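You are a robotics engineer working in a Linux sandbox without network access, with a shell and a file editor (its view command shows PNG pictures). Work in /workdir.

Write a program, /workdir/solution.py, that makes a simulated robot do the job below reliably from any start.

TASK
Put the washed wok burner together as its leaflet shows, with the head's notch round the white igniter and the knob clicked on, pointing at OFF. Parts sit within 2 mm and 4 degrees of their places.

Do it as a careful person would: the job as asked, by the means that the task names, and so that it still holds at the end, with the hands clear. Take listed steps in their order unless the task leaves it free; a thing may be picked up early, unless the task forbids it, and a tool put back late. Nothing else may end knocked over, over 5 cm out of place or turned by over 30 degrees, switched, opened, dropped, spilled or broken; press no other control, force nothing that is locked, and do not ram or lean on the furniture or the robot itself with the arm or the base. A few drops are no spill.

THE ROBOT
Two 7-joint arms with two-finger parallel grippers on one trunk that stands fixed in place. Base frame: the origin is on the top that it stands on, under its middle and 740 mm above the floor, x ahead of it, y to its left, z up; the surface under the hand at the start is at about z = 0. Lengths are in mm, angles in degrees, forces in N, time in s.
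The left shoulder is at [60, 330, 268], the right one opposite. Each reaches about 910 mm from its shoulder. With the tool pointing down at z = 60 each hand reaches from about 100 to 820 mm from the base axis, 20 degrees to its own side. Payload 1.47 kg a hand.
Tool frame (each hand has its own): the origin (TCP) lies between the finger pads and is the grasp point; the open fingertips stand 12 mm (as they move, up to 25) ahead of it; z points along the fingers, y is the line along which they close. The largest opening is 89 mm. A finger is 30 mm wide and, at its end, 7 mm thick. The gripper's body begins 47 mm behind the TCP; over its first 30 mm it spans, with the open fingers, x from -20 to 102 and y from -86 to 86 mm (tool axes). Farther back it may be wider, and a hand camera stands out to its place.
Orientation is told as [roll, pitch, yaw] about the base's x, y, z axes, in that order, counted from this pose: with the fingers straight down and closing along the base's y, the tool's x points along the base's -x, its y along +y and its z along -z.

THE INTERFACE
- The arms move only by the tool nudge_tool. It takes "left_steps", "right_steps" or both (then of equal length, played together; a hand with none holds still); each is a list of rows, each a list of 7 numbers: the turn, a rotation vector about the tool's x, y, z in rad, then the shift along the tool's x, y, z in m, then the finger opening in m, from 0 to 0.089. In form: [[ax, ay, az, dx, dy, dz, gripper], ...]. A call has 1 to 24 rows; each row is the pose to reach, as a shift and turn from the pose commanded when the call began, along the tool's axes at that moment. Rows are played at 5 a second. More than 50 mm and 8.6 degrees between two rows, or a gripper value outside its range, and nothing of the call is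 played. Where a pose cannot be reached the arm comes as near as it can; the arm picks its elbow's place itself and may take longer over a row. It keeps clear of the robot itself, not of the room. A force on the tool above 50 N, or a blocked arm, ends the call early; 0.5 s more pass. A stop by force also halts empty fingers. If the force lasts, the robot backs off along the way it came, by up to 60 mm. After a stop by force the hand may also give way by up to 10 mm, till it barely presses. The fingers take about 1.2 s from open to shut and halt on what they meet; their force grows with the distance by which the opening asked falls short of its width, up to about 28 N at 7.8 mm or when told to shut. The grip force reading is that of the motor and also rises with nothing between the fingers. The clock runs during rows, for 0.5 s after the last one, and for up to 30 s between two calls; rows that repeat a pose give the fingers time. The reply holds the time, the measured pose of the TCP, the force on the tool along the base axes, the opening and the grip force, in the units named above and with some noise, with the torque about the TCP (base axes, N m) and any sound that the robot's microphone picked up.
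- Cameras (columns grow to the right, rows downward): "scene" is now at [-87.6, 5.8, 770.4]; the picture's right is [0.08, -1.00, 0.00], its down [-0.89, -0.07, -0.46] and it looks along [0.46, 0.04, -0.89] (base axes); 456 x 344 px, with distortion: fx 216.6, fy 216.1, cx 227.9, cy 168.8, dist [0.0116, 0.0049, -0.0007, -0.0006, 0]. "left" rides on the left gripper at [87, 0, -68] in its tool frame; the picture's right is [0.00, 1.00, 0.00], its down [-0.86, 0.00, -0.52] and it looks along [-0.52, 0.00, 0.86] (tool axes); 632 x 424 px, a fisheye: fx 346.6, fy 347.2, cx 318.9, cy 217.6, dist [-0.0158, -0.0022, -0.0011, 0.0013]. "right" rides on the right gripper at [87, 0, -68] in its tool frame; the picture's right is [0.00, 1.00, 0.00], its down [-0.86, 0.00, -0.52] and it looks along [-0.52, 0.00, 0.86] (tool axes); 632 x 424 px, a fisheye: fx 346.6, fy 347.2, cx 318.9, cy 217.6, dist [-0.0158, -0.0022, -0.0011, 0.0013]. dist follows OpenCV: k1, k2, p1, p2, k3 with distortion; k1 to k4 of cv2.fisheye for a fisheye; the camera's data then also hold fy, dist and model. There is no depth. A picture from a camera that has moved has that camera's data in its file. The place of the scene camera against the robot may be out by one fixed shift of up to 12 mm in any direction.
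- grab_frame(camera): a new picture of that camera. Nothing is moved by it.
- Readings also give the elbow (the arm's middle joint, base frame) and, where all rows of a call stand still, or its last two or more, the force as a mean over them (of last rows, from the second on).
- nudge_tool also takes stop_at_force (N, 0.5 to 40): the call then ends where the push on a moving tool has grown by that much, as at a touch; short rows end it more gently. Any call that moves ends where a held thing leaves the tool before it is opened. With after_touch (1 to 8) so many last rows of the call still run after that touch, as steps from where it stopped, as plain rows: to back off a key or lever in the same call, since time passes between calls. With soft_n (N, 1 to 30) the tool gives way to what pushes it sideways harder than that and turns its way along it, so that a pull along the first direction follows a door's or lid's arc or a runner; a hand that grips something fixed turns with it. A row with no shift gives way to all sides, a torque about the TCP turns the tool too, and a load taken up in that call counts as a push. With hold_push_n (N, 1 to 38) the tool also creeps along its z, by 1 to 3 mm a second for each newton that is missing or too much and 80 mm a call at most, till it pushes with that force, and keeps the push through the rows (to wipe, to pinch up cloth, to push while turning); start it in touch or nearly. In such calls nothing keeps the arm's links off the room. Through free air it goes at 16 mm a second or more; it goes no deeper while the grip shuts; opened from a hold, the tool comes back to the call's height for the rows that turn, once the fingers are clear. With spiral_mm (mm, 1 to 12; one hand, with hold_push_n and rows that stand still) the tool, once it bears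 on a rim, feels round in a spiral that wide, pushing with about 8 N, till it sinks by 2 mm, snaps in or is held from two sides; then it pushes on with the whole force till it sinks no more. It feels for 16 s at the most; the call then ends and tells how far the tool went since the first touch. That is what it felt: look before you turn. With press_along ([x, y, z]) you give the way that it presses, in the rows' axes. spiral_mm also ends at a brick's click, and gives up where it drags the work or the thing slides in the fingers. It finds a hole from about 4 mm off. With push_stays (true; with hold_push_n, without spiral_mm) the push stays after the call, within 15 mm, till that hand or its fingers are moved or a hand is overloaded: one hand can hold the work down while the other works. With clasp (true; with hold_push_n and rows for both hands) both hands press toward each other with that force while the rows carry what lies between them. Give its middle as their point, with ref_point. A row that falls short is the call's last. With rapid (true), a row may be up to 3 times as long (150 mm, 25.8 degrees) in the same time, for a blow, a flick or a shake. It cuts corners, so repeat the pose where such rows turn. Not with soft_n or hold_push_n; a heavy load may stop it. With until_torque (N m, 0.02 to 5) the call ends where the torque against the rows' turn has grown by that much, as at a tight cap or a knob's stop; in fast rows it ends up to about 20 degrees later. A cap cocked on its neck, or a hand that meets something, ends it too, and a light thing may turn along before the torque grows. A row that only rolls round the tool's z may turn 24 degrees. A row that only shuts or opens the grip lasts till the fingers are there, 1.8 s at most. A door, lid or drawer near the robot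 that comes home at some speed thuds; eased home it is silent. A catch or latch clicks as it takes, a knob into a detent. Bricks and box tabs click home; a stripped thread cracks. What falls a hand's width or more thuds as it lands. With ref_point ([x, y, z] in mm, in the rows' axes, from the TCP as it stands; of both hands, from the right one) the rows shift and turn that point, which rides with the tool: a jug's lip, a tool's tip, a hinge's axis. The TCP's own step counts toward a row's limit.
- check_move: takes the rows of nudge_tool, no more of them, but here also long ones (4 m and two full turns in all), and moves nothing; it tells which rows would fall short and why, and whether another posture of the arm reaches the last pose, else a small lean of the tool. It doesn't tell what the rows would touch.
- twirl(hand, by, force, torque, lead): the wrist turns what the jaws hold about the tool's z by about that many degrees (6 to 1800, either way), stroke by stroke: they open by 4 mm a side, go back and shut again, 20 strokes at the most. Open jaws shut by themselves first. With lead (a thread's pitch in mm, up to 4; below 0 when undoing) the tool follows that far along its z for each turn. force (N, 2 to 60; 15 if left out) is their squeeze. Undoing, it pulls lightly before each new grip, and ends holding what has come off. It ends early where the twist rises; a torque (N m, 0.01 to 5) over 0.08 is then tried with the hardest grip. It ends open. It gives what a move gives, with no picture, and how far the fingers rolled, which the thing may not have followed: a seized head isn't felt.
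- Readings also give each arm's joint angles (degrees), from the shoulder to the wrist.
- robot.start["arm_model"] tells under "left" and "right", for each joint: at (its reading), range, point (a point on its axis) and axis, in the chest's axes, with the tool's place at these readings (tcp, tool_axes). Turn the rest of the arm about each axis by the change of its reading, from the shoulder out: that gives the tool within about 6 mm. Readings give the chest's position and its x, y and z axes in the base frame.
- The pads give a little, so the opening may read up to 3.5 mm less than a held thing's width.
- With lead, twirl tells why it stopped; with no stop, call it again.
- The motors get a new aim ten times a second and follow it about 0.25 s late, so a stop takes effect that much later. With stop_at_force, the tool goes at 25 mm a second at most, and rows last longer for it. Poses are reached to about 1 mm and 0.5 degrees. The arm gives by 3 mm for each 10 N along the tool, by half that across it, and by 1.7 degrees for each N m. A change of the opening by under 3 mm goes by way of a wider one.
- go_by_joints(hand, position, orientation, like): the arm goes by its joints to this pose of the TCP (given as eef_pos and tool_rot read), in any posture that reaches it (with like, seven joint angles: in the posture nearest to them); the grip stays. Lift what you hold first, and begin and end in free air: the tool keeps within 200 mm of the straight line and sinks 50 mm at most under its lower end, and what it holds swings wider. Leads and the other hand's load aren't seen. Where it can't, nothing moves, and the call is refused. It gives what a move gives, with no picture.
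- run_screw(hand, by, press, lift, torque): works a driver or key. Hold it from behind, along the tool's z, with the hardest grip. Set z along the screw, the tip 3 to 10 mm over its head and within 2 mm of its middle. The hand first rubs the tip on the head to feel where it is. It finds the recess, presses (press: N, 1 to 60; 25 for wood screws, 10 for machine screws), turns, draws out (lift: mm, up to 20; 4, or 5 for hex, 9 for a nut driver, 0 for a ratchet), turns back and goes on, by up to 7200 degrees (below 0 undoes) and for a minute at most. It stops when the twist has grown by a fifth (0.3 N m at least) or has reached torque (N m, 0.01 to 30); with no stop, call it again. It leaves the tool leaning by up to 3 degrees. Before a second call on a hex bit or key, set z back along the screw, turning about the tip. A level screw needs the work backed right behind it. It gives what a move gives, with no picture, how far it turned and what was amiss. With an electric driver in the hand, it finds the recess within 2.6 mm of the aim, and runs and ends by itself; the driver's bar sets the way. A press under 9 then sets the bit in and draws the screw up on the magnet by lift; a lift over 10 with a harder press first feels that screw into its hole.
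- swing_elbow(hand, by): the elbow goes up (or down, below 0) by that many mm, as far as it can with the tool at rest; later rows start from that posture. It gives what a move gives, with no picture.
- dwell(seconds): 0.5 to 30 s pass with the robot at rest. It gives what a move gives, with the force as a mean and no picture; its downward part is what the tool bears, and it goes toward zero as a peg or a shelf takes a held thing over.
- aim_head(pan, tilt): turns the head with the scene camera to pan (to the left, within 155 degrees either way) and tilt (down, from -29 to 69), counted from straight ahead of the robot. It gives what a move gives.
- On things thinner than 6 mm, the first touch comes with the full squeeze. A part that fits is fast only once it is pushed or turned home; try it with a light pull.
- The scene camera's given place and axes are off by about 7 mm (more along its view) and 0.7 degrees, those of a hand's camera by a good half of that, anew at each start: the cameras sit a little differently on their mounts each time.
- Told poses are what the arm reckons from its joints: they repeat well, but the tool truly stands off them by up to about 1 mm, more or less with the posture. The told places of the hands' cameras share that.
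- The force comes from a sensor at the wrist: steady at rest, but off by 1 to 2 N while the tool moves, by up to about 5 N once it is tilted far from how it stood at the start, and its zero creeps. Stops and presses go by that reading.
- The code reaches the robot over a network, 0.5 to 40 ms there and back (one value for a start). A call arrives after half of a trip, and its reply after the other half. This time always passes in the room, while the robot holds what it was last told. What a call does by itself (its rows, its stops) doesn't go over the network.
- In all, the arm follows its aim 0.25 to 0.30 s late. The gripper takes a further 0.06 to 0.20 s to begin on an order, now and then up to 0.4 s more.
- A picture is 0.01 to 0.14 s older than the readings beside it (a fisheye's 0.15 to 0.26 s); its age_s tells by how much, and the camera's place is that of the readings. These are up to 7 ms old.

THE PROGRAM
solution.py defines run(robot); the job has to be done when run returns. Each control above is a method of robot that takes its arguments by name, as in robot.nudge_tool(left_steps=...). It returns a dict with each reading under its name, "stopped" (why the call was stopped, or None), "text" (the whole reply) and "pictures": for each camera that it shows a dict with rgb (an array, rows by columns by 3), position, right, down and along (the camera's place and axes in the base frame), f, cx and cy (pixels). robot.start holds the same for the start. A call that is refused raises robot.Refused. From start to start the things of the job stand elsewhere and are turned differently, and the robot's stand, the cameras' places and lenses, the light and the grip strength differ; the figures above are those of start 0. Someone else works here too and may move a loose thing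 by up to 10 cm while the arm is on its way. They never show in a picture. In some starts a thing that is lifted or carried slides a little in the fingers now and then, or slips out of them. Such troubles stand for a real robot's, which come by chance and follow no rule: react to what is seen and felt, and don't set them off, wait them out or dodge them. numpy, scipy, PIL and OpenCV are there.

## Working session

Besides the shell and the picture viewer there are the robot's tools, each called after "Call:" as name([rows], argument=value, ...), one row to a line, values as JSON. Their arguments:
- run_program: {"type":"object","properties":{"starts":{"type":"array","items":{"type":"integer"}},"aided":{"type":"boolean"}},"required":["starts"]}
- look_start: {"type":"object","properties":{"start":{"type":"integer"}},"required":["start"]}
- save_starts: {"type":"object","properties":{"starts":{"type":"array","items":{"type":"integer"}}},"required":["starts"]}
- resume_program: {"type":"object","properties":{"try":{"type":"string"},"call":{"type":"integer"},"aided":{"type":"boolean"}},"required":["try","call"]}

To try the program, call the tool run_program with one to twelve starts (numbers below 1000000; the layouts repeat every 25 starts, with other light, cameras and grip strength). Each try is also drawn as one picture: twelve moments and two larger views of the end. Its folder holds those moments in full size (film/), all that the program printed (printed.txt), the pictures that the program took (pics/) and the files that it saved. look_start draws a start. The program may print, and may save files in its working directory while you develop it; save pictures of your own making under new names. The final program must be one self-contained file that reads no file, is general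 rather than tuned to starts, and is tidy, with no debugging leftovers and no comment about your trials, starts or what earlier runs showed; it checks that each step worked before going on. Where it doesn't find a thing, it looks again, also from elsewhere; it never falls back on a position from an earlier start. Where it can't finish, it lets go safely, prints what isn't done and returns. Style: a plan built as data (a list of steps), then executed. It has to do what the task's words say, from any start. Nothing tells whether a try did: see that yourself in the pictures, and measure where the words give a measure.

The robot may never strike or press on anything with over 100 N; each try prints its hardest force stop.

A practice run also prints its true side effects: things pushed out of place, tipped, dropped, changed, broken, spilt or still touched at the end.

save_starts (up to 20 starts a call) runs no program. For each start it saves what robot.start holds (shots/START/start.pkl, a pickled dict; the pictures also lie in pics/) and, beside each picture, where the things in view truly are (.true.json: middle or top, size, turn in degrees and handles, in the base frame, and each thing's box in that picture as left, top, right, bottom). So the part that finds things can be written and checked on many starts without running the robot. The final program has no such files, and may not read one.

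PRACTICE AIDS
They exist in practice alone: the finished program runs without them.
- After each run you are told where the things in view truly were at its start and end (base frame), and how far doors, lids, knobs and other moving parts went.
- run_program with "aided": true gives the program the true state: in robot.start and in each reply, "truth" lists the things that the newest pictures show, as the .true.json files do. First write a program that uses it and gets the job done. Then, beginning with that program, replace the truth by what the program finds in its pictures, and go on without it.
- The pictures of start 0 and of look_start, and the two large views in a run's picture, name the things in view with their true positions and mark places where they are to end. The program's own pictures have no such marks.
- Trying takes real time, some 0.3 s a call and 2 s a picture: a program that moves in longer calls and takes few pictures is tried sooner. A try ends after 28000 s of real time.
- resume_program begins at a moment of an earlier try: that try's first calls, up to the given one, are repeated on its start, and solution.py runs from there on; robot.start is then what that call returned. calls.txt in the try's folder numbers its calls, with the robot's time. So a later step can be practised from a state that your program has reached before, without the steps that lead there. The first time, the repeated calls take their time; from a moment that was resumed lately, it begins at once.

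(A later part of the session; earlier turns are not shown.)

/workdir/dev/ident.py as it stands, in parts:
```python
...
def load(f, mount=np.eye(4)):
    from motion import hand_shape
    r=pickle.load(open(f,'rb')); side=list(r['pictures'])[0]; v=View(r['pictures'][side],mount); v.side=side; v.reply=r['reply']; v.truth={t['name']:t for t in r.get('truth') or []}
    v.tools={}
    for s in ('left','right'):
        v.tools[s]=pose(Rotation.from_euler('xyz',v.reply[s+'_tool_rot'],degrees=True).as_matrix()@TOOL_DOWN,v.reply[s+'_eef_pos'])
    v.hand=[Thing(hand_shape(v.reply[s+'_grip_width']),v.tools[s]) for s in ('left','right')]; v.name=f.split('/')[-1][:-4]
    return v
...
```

```bash
cd /workdir; cat dev/parts.py dev/finding.py dev/build.py
```

```text
from motion import *
# ---------------------------------------------------------------- the burner and its parts

QUARTERS = [turn(2, angle) for angle in (0, 90, 180, 270)]
PLATE_HEIGHT, BOARD_HEIGHT = 55.0, 9.0
SPINDLE = shift(-123, -60)
NOTCH = [(25, -4.2), (52, -9.2), (52, 9.2), (25, 4.2)]

# The body's frame lies on its top plate in the burner's middle, with x toward the back, as OFF is seen from the knob.
BODY = Shape(
    [box(-153.5, 102.5, -108.5, 108.5, -50, -2.2, RED), tube(37.8, 40.2, 0, 6, STEEL), tube(40.2, 41.5, 0, 3, STEEL),
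     tube(22, 25.7, 0, 11.8, STEEL), Solid(2.8, 0, 30.8, WHITE, shift(-33)), Solid(2.9, 0, 13, BRASS, SPINDLE),
     Solid(3.8, 0, 0.5, BRASS)]
    + [box(-8.3, 8.3, -8.3, 8.3, 0, 5.7, STEEL, q @ shift(80, 80), [box(-5.7, 5.7, -5.7, 5.7, 0, 5.7)]) for q in QUARTERS])


def grips_round(radius, height, angles, leans=(0,)):
    """Frames of the fingertips' middle, closing along the radius, at these angles round a part."""
    return [turn(2, angle) @ shift(0, radius, height) @ turn(2, flip) @ turn(1, lean) @ pose(TOOL_DOWN)
            @ shift(z=-15 * np.tan(np.radians(abs(lean))))
            for angle in angles for flip in ((0, 180) if radius else (0,)) for lean in leans]


class Part:
    """One of the burner's parts, in a frame under its middle."""

    def __init__(self, name, stuff, solids, level, period=0, yaws=(0,), marks=None, tilts=(), spacing=2.0):
        self.name, self.stuff, self.shape = name, stuff, Shape(solids, spacing)
        self.level = level      # the height of its widest section
        self.period = period    # the turn after which it looks the same; 0 for a round part
        self.tilts = tilts      # how it may lean when it lies across a board's edge
        reaches, heights = np.linalg.norm(self.shape.points[:, :2], axis=1), self.shape.points[:, 2]
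        self.radius, self.height, self.foot = reaches.max(), heights.max(), reaches[heights < heights.min() + 1].max()
        steps = np.arange(-self.radius // CELL - 7, self.radius // CELL + 8) * CELL
        steps = steps - steps.mean()
        section = np.stack(np.broadcast_arrays(steps[:, None], steps, level), -1)
        self.stencils = {}      # for each yaw, where the section lies and where its surroundings do
        for yaw in yaws:
            gap = self.shape.gap(apply(turn(2, -yaw), section))
            self.stencils[yaw] = [np.float32(zone / zone.sum()) for zone in (gap < 0.8, (gap > 5) & (gap < 13))]
        self.marks = None       # the edges that show how a nearly round part is turned
        if marks:
            self.marks, self.turn_step = Shape(solids, 1.0), marks
            self.marks.keep(abs((unit(self.marks.points * (1, 1, 0))[:, 1::-1] * (-1, 1) * self.marks.directions[:, :2]).sum(1)) < 0.9)


CELL = 2.0
PAN = Part('drip pan', STEEL, [tube(43.2, 74.6, 0, 1.8, STEEL), tube(72.3, 74.6, 1.8, 14.3, STEEL)], 1.7, tilts=(4,))
HEAD = Part('burner head', STEEL,
            [Solid(20.6, 0, 14, STEEL), Solid(50.6, 14, 21.7, STEEL, cuts=[Solid(NOTCH, 14, 21.7)]),
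             tube(48.4, 50.6, 21.7, 27.2, STEEL, [NOTCH]), Solid(9.7, 21.7, 33, STEEL)],
            21, 360, marks=3, tilts=(17,))
RING = Part('brass flame ring', BRASS, [tube(38.6, 46.9, 0, 12.3, BRASS)], 7, tilts=(9,))
COVER = Part('black ring cover', IRON, [tube(38, 51.4, 5, 9.6, IRON), tube(48.5, 51.4, 0, 5, IRON)], 7, tilts=(7,))
CROWN = Part('brass flame crown', BRASS, [tube(11, 16.9, 0, 15.5, BRASS)], 9, tilts=(20, 29), spacing=1.2)
CAP = Part('black burner cap', IRON, [Solid(21.4, 5, 9.5, IRON), tube(18.5, 21.4, 0, 5, IRON)], 7, tilts=(16,), spacing=1.2)
GRATE = Part('square grate', IRON,
             [s for q in QUARTERS for s in (
                 box(76.3, 83.7, 76.3, 83.7, 0, 19.3, IRON, q), box(76.3, 83.7, -83.7, 83.7, 19.3, 25.7, IRON, q),
                 box(76.3, 83.7, -3.7, 3.7, 25.7, 44.8, IRON, q), box(44.2, 83.7, -3.7, 3.7, 44.8, 54.3, IRON, q))],
             22, 90, range(0, 90, 4), tilts=(3,), spacing=3.0)
WOK_RING = Part('wok ring', IRON,
                [tube(60, 64.9, 0, 7, IRON, [[(-66, -5), (66, -5), (66, 5), (-66, 5)], [(-5, -66), (5, -66), (5, 66), (-5, 66)]]),
                 tube(60, 64.9, 7, 17.2, IRON)]
                + [Solid([(58, 17.2), (64.9, 17.2), (64.9, 29.5), (62.5, 29.5)], -2.9, 2.9, IRON, q @ turn(0, 90)) for q in QUARTERS],
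                10, 90, marks=1.5, tilts=(7,))
KNOB = Part('gas knob', IRON,
            [Solid(17.8, 0, 13, IRON), box(-15.5, 15.2, -5.4, 5.4, 13, 27.5, IRON), box(2, 15.2, -1.65, 1.65, 27.5, 27.9, WHITE)],
            10, 360, marks=5, tilts=(18,), spacing=1.2)
from parts import *
# ---------------------------------------------------------------- finding things


def spot(view, part, base, scenery, near=None, radius=200.0):
    """The likeliest places of a part in a picture, if it lies on this height: a list of likeness and frame."""
    centre, size = ((370, 0), (350, 850)) if near is None else (near[:2], (radius + part.radius,) * 2)
    xs, ys = (np.arange(c - s, c + s, CELL) for c, s in zip(centre, size))
    looks, seen = view.from_above(part.stuff, xs, ys, base + part.level, scenery)
    rows, columns = (np.flatnonzero(seen.any(axis)) for axis in (1, 0))
    if not len(rows):
        return []
    window = slice(max(rows[0] - 40, 0), rows[-1] + 40), slice(max(columns[0] - 40, 0), columns[-1] + 40)
    xs, ys, looks, seen = xs[window[0]], ys[window[1]], looks[window], seen[window]
    scores = []
    for stencils in part.stencils.values():
        sums = [[cv2.filter2D(layer, -1, stencil, borderType=cv2.BORDER_CONSTANT) for layer in (looks, seen)]
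                for stencil in stencils]
        (inside, shown), (outside, round_it) = sums
        scores.append((inside / (shown + 0.01) - outside / (round_it + 0.01)) * ramp(np.minimum(shown, round_it), 0.2, 0.8))
    best, yaws = np.max(scores, 0), np.array(list(part.stencils))[np.argmax(scores, 0)]
    peaks = np.argwhere((best == ndimage.maximum_filter(best, 15)) & (best > 0.15))
    found = [(best[i, j], shift(xs[i], ys[j], base) @ turn(2, yaws[i, j])) for i, j in peaks]
    return sorted(found, key=lambda entry: -entry[0])[:3]


def slide(view, thing, scenery, reach=6.0):
    """Shifts a thing on the level to where its edges agree best with a picture, and tells how well."""
    edges = Edges(view, thing, scenery + [thing])
    if len(edges.local) < 20:
        return 0.0
    steps = np.arange(-reach, reach + 0.1, 1.2)
    shifts = np.stack(np.meshgrid(steps, steps, 0), -1).reshape(-1, 3)
    support = edges.support(shifts)
    thing.frame = shift(*shifts[support.argmax()]) @ thing.frame
    return support.max()


def best_turn(views, part, thing, scenery):
    """Turns a nearly round part about its axis to where its marks show in the pictures."""
    def agreement(angle):
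        turned = Thing(part.marks, thing.frame @ turn(2, angle))
        found = [Edges(view, turned, scenery + [Thing(part.shape, turned.frame)]) for view in views]
        return sum(edges.support(np.zeros((1, 3)))[0] * len(edges.local) for edges in found if len(edges.local))
    thing.frame = thing.frame @ turn(2, max(np.arange(0, part.period, part.turn_step), key=agreement))


def examine(views, part, rough, scenery, bases=(0.0, BOARD_HEIGHT), tilts=None):
    """The full pose of a part that was spotted in the first view, and the least share of it borne out."""
    eye, middle = views[0].frame[:3, 3], apply(rough, UP * part.level)
    lies = [shift(z=base) for base in bases]
    lies += [turn(2, way) @ shift(z=bases[0] + part.foot * np.sin(np.radians(tilt))) @ turn(0, tilt) @ turn(2, -way)
             for tilt in tilts or part.tilts for way in range(0, 360, 45)]
    guesses = []
    for lie in lies:
        lie = lie @ pose(rough[:3, :3])
        lifted = apply(lie, UP * part.level)
        on_ray = middle + (eye - middle) * (lifted[2] - middle[2]) / (eye[2] - middle[2])
        thing = Thing(part.shape, shift(*(on_ray - lifted)) @ lie)
        guesses.append((slide(views[0], thing, scenery), thing))
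    loose = doubt((6, 6, 5), (5, 5, 6 if part.period else 0.01))
    results = []
    for _, thing in sorted(guesses, key=lambda entry: -entry[0])[:3]:
        results.append((fit(views, [([thing], loose)], scenery, COARSE[2:])[1][thing].min(), thing))
    share, thing = max(results, key=lambda entry: entry[0])
    if part.marks:
        best_turn(views, part, thing, scenery)
        share = fit(views, [([thing], loose)], scenery)[1][thing].min()
    return thing, share
import sys,re
out=[]
for m in sys.argv[1:]:
    s=open('/workdir/dev/%s.py'%m).read()
    s=re.sub(r'^from (kin|solids|vision|motion|parts|finding|job|devtools) import \*\n','',s,flags=re.M)
    out.append(s.strip('\n'))
open('/workdir/solution.py','w').write('\n\n\n'.join(out)+'\n')
```

```bash
cd /workdir; cat dev/t_cal.py dev/t_find.py dev/devtools.py dev/x5.py; ls runs; ls runs/009_start6 | head -30
```

```text
from finding import *
from ident import load,draw,sheet
from scipy.optimize import least_squares
import glob,time,pickle,sys
np.set_printoptions(precision=2,suppress=True,linewidth=170)
D=np.array([1,1,1,57.3,57.3,57.3])
def calibrate(views,rough):
    seen=[]
    for view in views:
        body=Thing(BODY,rough); s=slide(view,body,[],16)
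        sh=fit([view],[([body],doubt(8,2))],(),COARSE)[1][body][0]; seen.append(body.frame); print('  ',view.name,'%.2f %.2f'%(s,sh),body.frame[:3,3])
    def misses(x):
        return np.concatenate([to_twist(inverse(rough@from_twist(x[6:]))@v.told@from_twist(x[:6])@inverse(v.frame)@f)*(1,1,1,150,150,150) for v,f in zip(views,seen)]+[x[:6]/doubt(8,1),x[8:11]*(3,500,500)])
    x=least_squares(misses,np.zeros(12),loss='soft_l1').x
    mount=from_twist(x[:6]); body=Thing(BODY,rough@from_twist(x[6:])); print('  ls',x[:6]*D)
    for v in views: v.frame=v.told@mount
    m,sh=fit(views,[([body],doubt((5,5,0.2),(0.1,0.1,3)))],(),FINE,mount=doubt(3,0.5))
    return mount@m,body,sh[body]
if __name__=='__main__':
  for run in sys.argv[1:]:
    M={}
    for side in 'lr':
        views=[load(f) for f in sorted(glob.glob(f'runs/{run}/body_{side}_*.pkl'))]
        b=views[0].truth['wok burner body']; rough=shift(*b['centre'][:2],55)@turn(2,b['yaw']+90)@shift(18.4)
        t=time.time(); m,body,sh=calibrate(views,rough); print(run,side,to_twist(m)*D,to_twist(inverse(rough)@body.frame)*D,sh,'%.1fs'%(time.time()-t)); M[side]=m; M['body'+side]=body.frame
    pickle.dump(M,open(f'runs/{run}/cal.pk','wb'))
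from finding import *
from ident import load
import glob,time,pickle,sys
np.set_printoptions(precision=1,suppress=True,linewidth=170)
NAMES={'drip pan':PAN,'burner head':HEAD,'large brass flame ring':RING,'black ring cover':COVER,'small brass flame crown':CROWN,'small black burner cap':CAP,'square iron grate':GRATE,'iron wok ring':WOK_RING,'gas knob':KNOB}
BASES=[Thing(Shape([Solid(65,0,12),Solid(48,0,270)]),shift(60,y)) for y in (-330,330)]+[Thing(Shape([Solid(55,0,60),Solid(30,0,700)]),shift(10,0))]
def report(part,thing,t):
    c=apply(thing.frame,UP*t['size'][2]/2)-t['centre']
    y=wrap(yaw_of(thing.frame)-t['yaw']-{HEAD:-90,KNOB:90}.get(part,0),part.period) if part.period else 0
    return '%s yaw %.1f tilt %.1f/%d'%(c,y,tilt_of(thing.frame),t['tilt'])
if __name__=='__main__':
  run=sys.argv[1]; M=pickle.load(open(f'runs/{run}/cal.pk','rb'))
  for f in sorted(sum([glob.glob(f'runs/{run}/{p}.pkl') for p in sys.argv[2:]],[])):
    v=load(f); v.frame=v.told@M[v.side[0]]; scen=BASES+[Thing(BODY,M['bodyl'])]; print(v.name)
    for n,p in NAMES.items():
        if 'survey' not in f and not any(w in v.name for w in n.split()[-1:]+[n.split()[1]]): continue
        t0=time.time(); c=spot(v,p,5,scen); t1=time.time(); t=v.truth.get(n); out=[]
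        for s,fr in c[:2]:
            d=np.hypot(*(fr[:2,3]-t['centre'][:2])) if t else 999
            if s<0.3 and d>15: out.append('%.2f@%d'%(s,d)); continue
            th,sh=examine([v],p,fr,scen); out.append('%.2f@%d sh=%.2f %s'%(s,d,sh,report(p,th,t) if d<15 else ''))
        print('   %-17s %.1f %.1f'%(p.name,t1-t0,time.time()-t1),' | '.join(out))
from motion import *
import pickle, time
np.set_printoptions(precision=1, suppress=True, linewidth=170)
def snap(hand, name, cam=None):
    rig=hand.rig; rig.call('dwell', seconds=0.5)
    r=rig.robot.grab_frame(camera=hand.side)
    r['reply']={k:v for k,v in rig.reply.items() if k!='pictures'}
    pickle.dump(r, open(name+'.pkl','wb'))
    for t in r.get('truth') or []:
        if 'size' in t: rig.T[t['name']]=t
        else: print('odd',t)
    return r
def truth_room(rig):
    rig.T={t['name']:t for t in rig.robot.start['truth']}
    update_room(rig)
def update_room(rig):
    T=rig.T; b=T['wok burner body']['centre']
    rig.room.left_wall=b[1]+610
    rig.room.fixed=[Thing(Shape([Solid([(540,0),(740,0),(740,270),(640,270)],-290,290,HIDDEN,turn(0,90))]),shift(0,b[1]))]
    rig.room.loose={}
    for n,t in T.items():
        if 'leaflet' in n: continue
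        sx,sy,_=np.array(t['size'])/2; z=t['foot_top_z'][1]
        s=box(-sx,sx,-sy,sy,0,z if 'body' not in n else 60) if ('board' in n or 'body' in n or 'grate' in n) else Solid(sx,0,z)
        rig.room.loose[n]=Thing(Shape([s]+([Solid(42,0,88)] if 'body' in n else [])),shift(*t['centre'][:2])@turn(2,t['yaw']))
def orbit(hand,name,c,views,need=15):
    for i,(yaw,slant,reach) in enumerate(views):
        for extra in (0,15,30,50,80):
            tool=camera_at(c,yaw,slant,reach+extra); q,s=hand.best_posture(tool,need=need)
            if q is not None: break
        if q is None: print(name,i,'no posture'); continue
        t0=hand.rig.reply['time_s']; n0=hand.rig.calls
        try: hand.travel(q)
        except Trouble as e: print(name,i,e); continue
        print(name,i,extra,'legs',hand.rig.calls-n0,'t %.1f'%(hand.rig.reply['time_s']-t0),hand.joints-q,to_twist(inverse(tool)@hand.tool)*[1,1,1,57,57,57])
        snap(hand,'%s_%s_%d'%(name,hand.side[0],i))
def park(hand):
    s=1 if hand.side=='left' else -1
    for y in (400,350,300,250):
        q,_=hand.best_posture(pose(spin(2,180)@TOOL_DOWN,(300,s*y,380)),need=30)
        if q is not None: return hand.travel(q)
from devtools import *
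from parts import *
NAMES={'drip pan':PAN,'burner head':HEAD,'large brass flame ring':RING,'black ring cover':COVER,'small brass flame crown':CROWN,'small black burner cap':CAP,'square iron grate':GRATE,'iron wok ring':WOK_RING,'gas knob':KNOB}
SEAT={PAN:0,HEAD:0,RING:22,COVER:29.5,CROWN:22,CAP:32.5,GRATE:0,WOK_RING:47.5,KNOB:1}
D=np.array([1,1,1,57.3,57.3,57.3])
def r2(x): return np.round(x,2).tolist()
def err(h,t): 
    return r2(np.r_[h.tool[:3,3]-t[:3,3],Rotation.from_matrix(h.tool[:3,:3]@t[:3,:3].T).as_rotvec()*57.3])
def settle(h,t,n=4):
    for i in range(n):
        e=to_twist(inverse(h.tool)@t)
        print('   settle',err(h,t))
        if np.linalg.norm(e[:3])<0.25 and np.linalg.norm(e[3:])<0.004: return
        h.play([e+(0,0,-4,0,0,0),e])
    print('   settle end',err(h,t))
def tframe(t,p): return shift(*t['centre'][:2],t['centre'][2]-t['size'][2]/2)@turn(2,t['yaw']+{HEAD:-90,KNOB:90}.get(p,0))
def force(h):
    h.rig.call('dwell',seconds=0.6); return np.r_[h.reading('ft_force'),h.reading('ft_torque')]
def run(robot):
    rig=Rig(robot); truth_room(rig); L,R=rig.hands['left'],rig.hands['right']
    b=rig.T['wok burner body']; yaw=b['yaw']+90
    body=shift(*b['centre'][:2],55)@turn(2,yaw)@shift(18.4)
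    for h in (L,R):
        park(h)
    for h in (L,R):
        orbit(h,'body',body[:3,3],[(0,10,230),(90,25,190),(180,10,200),(-90,25,190)])
        sg=1 if h is L else -1
        orbit(h,'survey',np.array([330,body[1,3]+sg*250,0]),[(180,0,420)]); orbit(h,'survey2',np.array([330,body[1,3]+sg*450,0]),[(sg*90,15,420)]); park(h)
    for n,p in NAMES.items():
      try:
        print('=====',n,rig.calls)
        h=R if p in (PAN,HEAD,WOK_RING,KNOB,CROWN) else L
        seat=body@(SPINDLE if p is KNOB else np.eye(4))@shift(z=SEAT[p])@turn(2,180 if p is HEAD else 0)
        w=p.width+p.slack
        for attempt in range(3):
            update_room(rig); rig.room.loose={k:v for k,v in rig.room.loose.items() if k!=n and 'board' not in k}
            t=rig.T[n]; f=tframe(t,p); res=[]
            for g in p.grips:
                g=g@shift(z=-finger_reach(p.width)); q,s=h.best_posture(shift(z=50)@f@g,w)
                if q is None or h.best_posture(f@g,w,True)[0] is None: continue
                res.append((s+((q[6]-60*(1 if h is L else -1)*0)/100)**2,g,q))
            res.sort(key=lambda r:r[0]); found=None
            for s,g,q in res:
                opts=[]
                for a in range(0,360,p.period or 30):
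                    tool=seat@turn(2,a)@g; q2,s2=h.best_posture(shift(z=60)@tool,w,True)
                    if q2 is None: continue
                    fb=hand_balls(w)[:24]; ig=np.linalg.norm((apply(tool,fb[:,:3])-apply(body,[-33,0,30]))[:,:2],axis=1).min()
                    if p in (RING,COVER,CROWN,CAP) and ig<(15 if p in (RING,COVER) else 22): continue
                    opts.append((s2+(q2[6]/100)**2,tool,q2))
                if opts and min(o[0] for o in opts)<3: found=min(opts,key=lambda r:r[0]); break
            if found is None: raise Trouble('no grip')
            h.grip(OPEN); h.travel(q); snap(h,'%s_hover%d'%(n.split()[-1]+str(len(n)),attempt))
            if np.linalg.norm(np.subtract(rig.T[n]['centre'],t['centre']))<2: break
        tag=n.split()[-1]+str(len(n))
        print(' truth',t,'q',q,'grip',to_twist(g)*D)
        h.grip(w); f0=force(h); print(' width',h.width,'F',f0)
        settle(h,shift(z=50)@f@g,1)
        print(' down',h.move(f@g,step=10,stop_at_force=5),err(h,f@g),h.reading('ft_force'))
        h.grip(0); print(' gripped',h.width,h.reading('grip_force'),r2(force(h)-f0),err(h,f@g))
        snap(h,tag+'_gripped')
        print(' up',h.move(shift(z=50)@f@g,step=10),h.width,r2(force(h)-f0))
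        snap(h,tag+'_lifted'); print(' truth',rig.T[n],h.tool[:3,3])
        h.move(shift(z=110)@f@g)
        _,tool,q2=found
        rig.room.loose={k:v for k,v in rig.room.loose.items() if k!=n}
        high=shift(z=(200 if p in (CROWN,KNOB,CAP) else 140)-seat[2,3])@tool; q3,_=h.best_posture(high); h.travel(q3)
        c=(high@inverse(g))[:3,3]+(0,0,8); o=h.other; sy=90 if o is R else -90
        if p in (CROWN,KNOB,CAP): orbit(o,tag+'_under',c,[(sy,118,170)],need=15); park(o)
        h.move(shift(z=p.depth+12)@tool)
        snap(h,tag+'_over'); t=rig.T[n]; print(' truth',t,'seat',seat[:3,3])
        settle(h,shift(z=p.depth+12)@tool,1); f1=force(h)
        st=h.move(shift(z=-6)@tool,step=2,stop_at_force=4); print(' place',st,err(h,tool),r2(force(h)-f1))
        snap(h,tag+'_down'); print(' truth',rig.T[n])
        if p is KNOB:
            for k in range(8):
                st=h.play([np.array([0,0,1.0,0,0,0]),np.array([0,0,2.0,0,0,0]),np.array([0,0,2.0,0,0,0]),np.array([0,0,2.0,0,0,0])])
                print(st,err(h,tool),h.reading('ft_force'),{a:b for a,b in rig.reply.items() if not a.startswith(('left','right','chest','head','text','truth'))})
                if h.reading('ft_force')[2]>30: break
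            print(rig.reply['text']); snap(h,'knob_pressed'); print(rig.T[n])
            for k in range(8):
                st=h.play([np.array([0,0,-2.0,0,0,0])]*3); print('pull',st,err(h,tool),h.reading('ft_force'))
                if h.reading('ft_force')[2]<-5: break
            snap(h,'knob_pulled'); print(rig.T[n])
        h.grip(p.width+8); h.move(shift(z=50)@h.tool); h.grip(OPEN)
        snap(h,tag+'_placed'); print(' truth',rig.T[n])
        h.move(shift(z=60)@h.tool)
        orbit(h,tag+'_seat',seat[:3,3],[(180,20,160),(90 if h is R else -90,55,160)])
        park(h)
      except Trouble as e:
        print('TROUBLE',e); return
002_start1
003_start0
004_start1
005_start17
006_start6
007_start6
008_start6
009_start6
body_l_0.pkl
body_l_1.pkl
body_l_2.pkl
body_l_3.pkl
body_r_0.pkl
body_r_1.pkl
body_r_2.pkl
body_r_3.pkl
cal.pk
calls.txt
cap22_down.pkl
cap22_gripped.pkl
cap22_hover0.pkl
cap22_lifted.pkl
cap22_over.pkl
cap22_placed.pkl
cap22_seat_l_0.pkl
cap22_seat_l_1.pkl
cover16_down.pkl
cover16_gripped.pkl
cover16_hover0.pkl
cover16_lifted.pkl
cover16_over.pkl
cover16_placed.pkl
cover16_seat_l_0.pkl
cover16_seat_l_1.pkl
crown23_down.pkl
crown23_gripped.pkl
crown23_hover0.pkl
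crown23_lifted.pkl
```

View /workdir/start0/pics/000_scene.png

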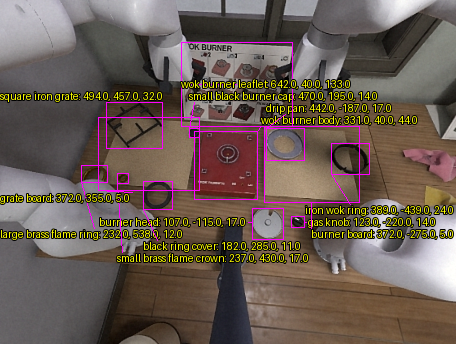

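```bash
cd /workdir; python3 - <<'E'
import json
for s in range(20):
    d=json.load(open(f'shots/{s}/pics/000_scene.true.json'))
    if s==0: print(type(d), d if isinstance(d,list) else d.keys())
E
cat dev/reach.py; sed -n 1,60p dev/ident.py
```

```text
<class 'dict'> dict_keys(['time_s', 'things'])
from devtools import *
from parts import *
import json,sys
NAMES={'drip pan':PAN,'burner head':HEAD,'large brass flame ring':RING,'black ring cover':COVER,'small brass flame crown':CROWN,'small black burner cap':CAP,'square iron grate':GRATE,'iron wok ring':WOK_RING,'gas knob':KNOB}
class Fake:
    def __init__(s,i):
        s.start=pickle.load(open(f'shots/{i}/start.pkl','rb')); T={}
        for c in ('scene','left','right'):
            for t in json.load(open(f'shots/{i}/pics/000_{c}.true.json'))['things']: T[t['name']]=t
        s.start['truth']=list(T.values())
if __name__=='__main__':
  for i in range(20):
    rig=Rig(Fake(i)); truth_room(rig); out=[]
    rig.room.left_wall=610+round((rig.T['wok burner body']['centre'][1]-40)/50)*50+40
    for n,p in NAMES.items():
        t=rig.T[n]; f=shift(*t['centre'][:2],t['centre'][2]-t['size'][2]/2)@turn(2,t['yaw']+{HEAD:-90,KNOB:90}.get(p,0))
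        saved=dict(rig.room.loose); rig.room.loose={k:v for k,v in saved.items() if k!=n and 'board' not in k}
        best=[]
        for h in rig.hands.values():
            res=[]
            for g in p.grips:
                tool=f@g@shift(z=-finger_reach(p.width)); w=p.width+p.slack
                q,s=h.best_posture(tool,w,True,False)
                if q is None: continue
                q2,s2=h.best_posture(shift(z=60)@tool,w,False,False)
                if q2 is None: continue
                res.append((s+s2,q))
            if res:
                s,q=min(res,key=lambda r:r[0]); best.append((s,h.side[0],len(res),q))
        rig.room.loose=saved
        if not best: out.append(n+' NONE'+str(t['centre']))
        else:
            s,side,k,q=min(best,key=lambda r:r[0])
            if s>2.5 or side!=('r' if p in (PAN,HEAD,WOK_RING,KNOB) else 'l'): out.append('%s %s %s s=%.1f n=%d q=%s'%(p.name,t['centre'][:2],side,s,k,np.round(q).astype(int)))
    print(i,'wall',rig.room.left_wall,'\n    '.join(['']+out))
"""development only: fit dimensions, poses and camera mounts together"""
import sys, pickle, copy
from vision import *
import solids as S
from camlib import pic
def draw(view, edges, sc=2, things=None, crop=True):
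    im=np.clip(view.rgb[...,::-1],0,255); im=(255*(im/255)**0.75).astype(np.uint8)
    im=cv2.resize(im,None,fx=sc,fy=sc,interpolation=cv2.INTER_CUBIC); allp=[]
    for e in edges:
        if e.view is not view or not len(e.local): continue
        px=view.project(apply(e.thing.frame,e.local)); m=e.misses(); allp.append(px)
        for p,mm,s in zip(px,m,e.strength):
            col=(0,255,0) if s>0.08 and abs(mm)<0.7 else (0,200,255) if s>0.08 and abs(mm)<1.5 else (255,0,255)
            q=np.round((p+0.5)*sc-0.5).astype(int)
            if 0<=q[1]<im.shape[0] and 0<=q[0]<im.shape[1]: im[q[1]:q[1]+(1 if sc<2 else 2),q[0]:q[0]+(1 if sc<2 else 2)]=col
    if crop and allp:
        a=np.concatenate(allp)*sc; lo=np.maximum(a.min(0)-20,0).astype(int); hi=(a.max(0)+20).astype(int)
        im=im[lo[1]:hi[1],lo[0]:hi[0]]
    return np.ascontiguousarray(im[::-1,::-1])
def sheet(ims,out,cols=3,W=620,H=450):
    o=[]
    for im in ims:
        s=min(W/im.shape[1],H/im.shape[0]); im=cv2.resize(im,None,fx=s,fy=s,interpolation=cv2.INTER_AREA if s<1 else cv2.INTER_LINEAR)[:H,:W]
        o.append(cv2.copyMakeBorder(im,0,H-im.shape[0],0,W-im.shape[1],0))
    while len(o)%cols: o.append(o[0]*0)
    cv2.imwrite(out,np.vstack([np.hstack(o[i:i+cols]) for i in range(0,len(o),cols)]))
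def all_points(solids,spacing,counts=None):
    return np.concatenate([s.edges(spacing)[0] for s in solids if s.stuff!=HIDDEN])
def identify(items, views, dims, free, mounts, reaches=(10,8,6,4,3,2,2,1.5,1.5,1.5), jitter=(0.4,0.1), verbose=True, msig=(4,0.5), dsig=3.0):
    """items: dict name -> dict(build, frame, sig(6), views(list idx), tool(optional: frames per view)); views: list of (View, mountkey)"""
    names=list(items); mk=list(mounts)
    rad=np.array([1,1,1]+[np.pi/180]*3)
    off={}; n=0
    for k in [('i',a) for a in names]+[('m',a) for a in mk]+[('v',i) for i in range(len(views))]: off[k]=n; n+=6
    for k in free: off['d',k]=n; n+=1
    off['b']=n; n+=1
    sig=np.ones(n); x=np.zeros(n)
    for a in names: sig[off['i',a]:][:6]=np.array(items[a]['sig'])*rad
    for a in mk: sig[off['m',a]:][:6]=np.repeat(msig,3)*rad
    for i in range(len(views)): sig[off['v',i]:][:6]=np.repeat(jitter,3)*rad
    for k in free: sig[off['d',k]]=dsig
    sig[off['b']]=0.3
    d0=dict(dims); f0={a:items[a]['frame'].copy() for a in names}; m0={a:mounts[a].copy() for a in mk}
    for it,reach in enumerate(reaches):
        shapes={}
        for a in names:
            b=items[a]['build']
            if b not in shapes: shapes[b]=Shape(b(dims),items[a].get('spacing',2.0))
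        usedims = reach<=4
        moved={}
        if usedims:
            for b,sh in shapes.items():
                for k in free:
                    d2=dict(dims); d2[k]+=1e-4; P=all_points(b(d2),sh.spacing)
                    if len(P)!=len(sh.real):
                        d2[k]-=2e-4; P=all_points(b(d2),sh.spacing); sg=-1
                    else: sg=1
                    D=sg*(P[sh.real]-sh.points)/1e-4
                    if np.abs(D).max()>1e-3: moved[b,k]=D
        H=np.diag(1/sig**2); g=-x/sig**2; E=[]
```

```bash
cd /workdir; python3 - <<'E'
import json
for s in range(20):
    T={}
    for c in ('scene','left','right'):
        for t in json.load(open(f'shots/{s}/pics/000_{c}.true.json'))['things']: T[t['name']]=t
    if s==0:
        for t in T.values(): print(t)
    sh={'wok burner body':'B','drip pan':'pan','burner head':'head','large brass flame ring':'ring','black ring cover':'cov','small brass flame crown':'crn','small black burner cap':'cap','square iron grate':'grt','iron wok ring':'wok','gas knob':'knb','wok burner leaflet':'L','grate board':'gb','burner board':'bb'}
    print(s,' '.join('%s(%d,%d%s)'%(sh[n],T[n]['centre'][0],T[n]['centre'][1],(',t%d'%T[n]['tilt'] if T[n].get('tilt',0)>1 else '')+(',y%d'%T[n]['yaw'] if sh[n] in('gb','bb','L') else '')) for n in sh if n in T))
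E
```

```text
{'name': 'wok burner body', 'centre': [331.0, 40.0, 44.0], 'size': [220.0, 275.0, 87.0], 'yaw': -90.0, 'tilt': 0, 'foot_top_z': [0.0, 87.0], 'box': [374, -43, 606, 199]}
{'name': 'drip pan', 'centre': [442.0, -187.0, 17.0], 'size': [150.0, 150.0, 15.0], 'yaw': -90.0, 'tilt': 0, 'foot_top_z': [9.0, 24.0], 'box': [234, 109, 356, 222]}
{'name': 'burner head', 'centre': [107.0, -115.0, 17.0], 'size': [101.0, 101.0, 34.0], 'yaw': 74.0, 'tilt': 0, 'foot_top_z': [0.0, 34.0], 'box': [306, -140, 413, -58]}
{'name': 'large brass flame ring', 'centre': [232.0, 538.0, 12.0], 'size': [94.0, 94.0, 13.0], 'yaw': 12.0, 'tilt': 7, 'foot_top_z': [-1.0, 26.0], 'box': [667, 54, 693, 112]}
{'name': 'black ring cover', 'centre': [182.0, 285.0, 11.0], 'size': [103.0, 103.0, 10.0], 'yaw': -1.0, 'tilt': 6, 'foot_top_z': [0.0, 21.0], 'box': [574, -34, 654, 68]}
{'name': 'small brass flame crown', 'centre': [237.0, 430.0, 17.0], 'size': [34.0, 34.0, 16.0], 'yaw': -120.0, 'tilt': 0, 'foot_top_z': [9.0, 25.0], 'box': [652, 57, 676, 91]}
{'name': 'small black burner cap', 'centre': [470.0, 195.0, 14.0], 'size': [43.0, 43.0, 10.0], 'yaw': 46.0, 'tilt': 0, 'foot_top_z': [9.0, 20.0], 'box': [536, 175, 562, 204]}
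{'name': 'square iron grate', 'centre': [494.0, 457.0, 32.0], 'size': [168.0, 168.0, 55.0], 'yaw': 137.0, 'tilt': 3, 'foot_top_z': [0.0, 64.0], 'box': [596, 135, 675, 261]}
{'name': 'iron wok ring', 'centre': [389.0, -439.0, 24.0], 'size': [130.0, 130.0, 30.0], 'yaw': -31.0, 'tilt': 0, 'foot_top_z': [9.0, 39.0], 'box': [64, 85, 161, 189]}
{'name': 'gas knob', 'centre': [123.0, -220.0, 14.0], 'size': [36.0, 36.0, 28.0], 'yaw': -26.0, 'tilt': 0, 'foot_top_z': [0.0, 28.0], 'box': [238, -101, 279, -68]}
{'name': 'wok burner leaflet', 'centre': [642.0, 40.0, 133.0], 'size': [420.0, 193.0, 265.0], 'yaw': -90.0, 'tilt': 0, 'foot_top_z': [0.0, 265.0], 'box': [308, 227, 617, 455]}
{'name': 'grate board', 'centre': [372.0, 355.0, 5.0], 'size': [345.0, 320.0, 9.0], 'yaw': -90.0, 'tilt': 0, 'foot_top_z': [0.0, 9.0], 'box': [500, -4, 703, 223]}
{'name': 'burner board', 'centre': [372.0, -275.0, 5.0], 'size': [345.0, 320.0, 9.0], 'yaw': -90.0, 'tilt': 0, 'foot_top_z': [0.0, 9.0], 'box': [65, -19, 376, 227]}
0 B(331,40) pan(442,-187) head(107,-115) ring(232,538,t7) cov(182,285,t6) crn(237,430) cap(470,195) grt(494,457,t3) wok(389,-439) knb(123,-220) L(642,40,y-90) gb(372,355,y-90) bb(372,-275,y-90)
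1 B(343,94) pan(425,-137) head(259,-132) ring(210,533) cov(175,367,t6) crn(468,364) cap(299,312) grt(504,520,t2) wok(452,-393) knb(263,-219) L(642,90,y-90) gb(366,432,y-91) bb(358,-227,y-88)
2 B(299,-4) pan(345,-239) head(146,-197,t17) ring(240,332) cov(152,198,t8) crn(347,160) cap(452,186) grt(428,360,t3) wok(395,-510,t7) knb(203,-419) L(592,-10,y-90) gb(322,305,y-90) bb(322,-325,y-90)
3 B(294,33) pan(376,-213) head(190,-186) ring(198,530,t7) cov(216,305) crn(247,200) cap(339,220) grt(479,421,t3) wok(412,-424) knb(255,-362) L(641,-1,y-88) gb(351,341,y-89) bb(314,-307,y-85)
4 B(302,184) pan(408,-60) head(262,-128) ring(239,640) cov(203,486) crn(257,369) cap(451,344) grt(506,537,t3) wok(513,-284,t6) knb(204,-256) L(643,197,y-89) bb(348,-155,y-84)
5 B(345,92) pan(442,-137) head(196,-122,t18) ring(262,559) cov(204,299,t9) crn(250,423) cap(348,274) grt(496,484,t3) wok(439,-407,t7) knb(247,-247) L(646,54,y-91) gb(372,405,y-90) bb(372,-225,y-90)
6 B(344,44) pan(362,-201) head(202,-149) ring(198,513) cov(227,375) crn(148,170) cap(386,225) grt(489,436,t3) wok(318,-454) knb(219,-315) L(640,52,y-89) gb(340,365,y-97) bb(338,-292,y-94)
7 B(277,-61) pan(419,-317) head(226,-304) ring(204,387,t10) cov(178,249,t7) crn(165,93) cap(485,185) grt(452,406,t3) wok(477,-528,t8) knb(281,-512) L(642,-4,y-88) gb(356,250,y-89) bb(335,-393,y-99)
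8 B(304,31) pan(442,-187) head(196,-182,t18) ring(218,475) cov(213,239) crn(334,295) cap(397,228) grt(449,473,t3) wok(493,-370) knb(312,-375) L(651,26,y-90) gb(350,362,y-89) bb(372,-275,y-90)
9 B(347,133) pan(415,-98) head(235,-120) ring(208,639,t11) cov(171,475,t7) crn(438,443) cap(249,331) grt(376,595) wok(395,-337) knb(209,-307) L(637,51,y-91) gb(356,502,y-89) bb(345,-186,y-90)
10 B(364,44) pan(412,-237) head(211,-172) ring(245,546,t8) cov(293,394) crn(244,231) cap(490,278) grt(493,471,t3) wok(351,-414) knb(221,-396) L(645,85,y-89) gb(352,359,y-87) bb(331,-315,y-98)
11 B(310,81) pan(417,-143) head(220,-190) ring(214,531) cov(212,359) crn(194,245,t20) cap(382,266) grt(497,534,t2) wok(474,-395,t7) knb(300,-311) L(637,110,y-90) gb(359,425,y-89) bb(353,-235,y-86)
12 B(331,90) pan(400,-187) head(238,-143) ring(191,602,t7) cov(320,323) crn(502,200) cap(480,327) grt(424,516,t3) wok(401,-399) knb(221,-372) L(643,88,y-92) gb(350,418,y-87) bb(324,-270,y-94)
13 B(356,50) pan(429,-197) head(199,-235) ring(288,540,t10) cov(221,371) crn(344,357) cap(432,223) grt(526,432,t3) wok(509,-404,t7) knb(211,-341) L(647,51,y-89) gb(361,362,y-88) bb(359,-286,y-90)
14 B(318,-54) pan(399,-303) head(62,-142) ring(157,457) cov(206,225,t9) crn(206,345,t29) cap(492,134) grt(481,344,t3) wok(423,-558,t8) knb(282,-411) L(646,-3,y-90) gb(372,255,y-90) bb(327,-389,y-91)
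15 B(328,126) pan(442,-87) head(289,-151) ring(173,627,t8) cov(156,480,t7) crn(328,436) cap(442,397) grt(448,589,t3) wok(438,-363,t7) knb(155,-255) L(644,193,y-90) gb(338,497,y-96) bb(372,-175,y-90)
16 B(315,126) pan(416,-121) head(210,-182) ring(160,615,t7) cov(171,478,t7) crn(205,371) cap(417,335) grt(495,603,t2) wok(357,-332) knb(222,-276) L(643,128,y-89) gb(350,502,y-90) bb(345,-208,y-91)
17 B(299,30) pan(405,-211) head(223,-230) ring(329,368) cov(181,318,t6) crn(203,180,t19) cap(400,203) grt(526,457,t2) wok(491,-413,t8) knb(288,-361) L(648,57,y-90) gb(372,355,y-90) bb(334,-298,y-90)
18 B(337,139) pan(437,-76) head(192,-105,t17) ring(231,634) cov(224,382) crn(457,423) cap(414,320) grt(393,586,t3) wok(507,-251) knb(304,-297) L(644,168,y-90) gb(341,475,y-90) bb(368,-172,y-91)
19 B(332,140) pan(410,-131) head(210,-73) ring(206,596,t9) cov(260,342) crn(245,484) cap(480,357) grt(457,592,t3) wok(479,-357,t6) knb(240,-196) L(642,140,y-90) gb(369,455,y-91) bb(331,-211,y-96)
```

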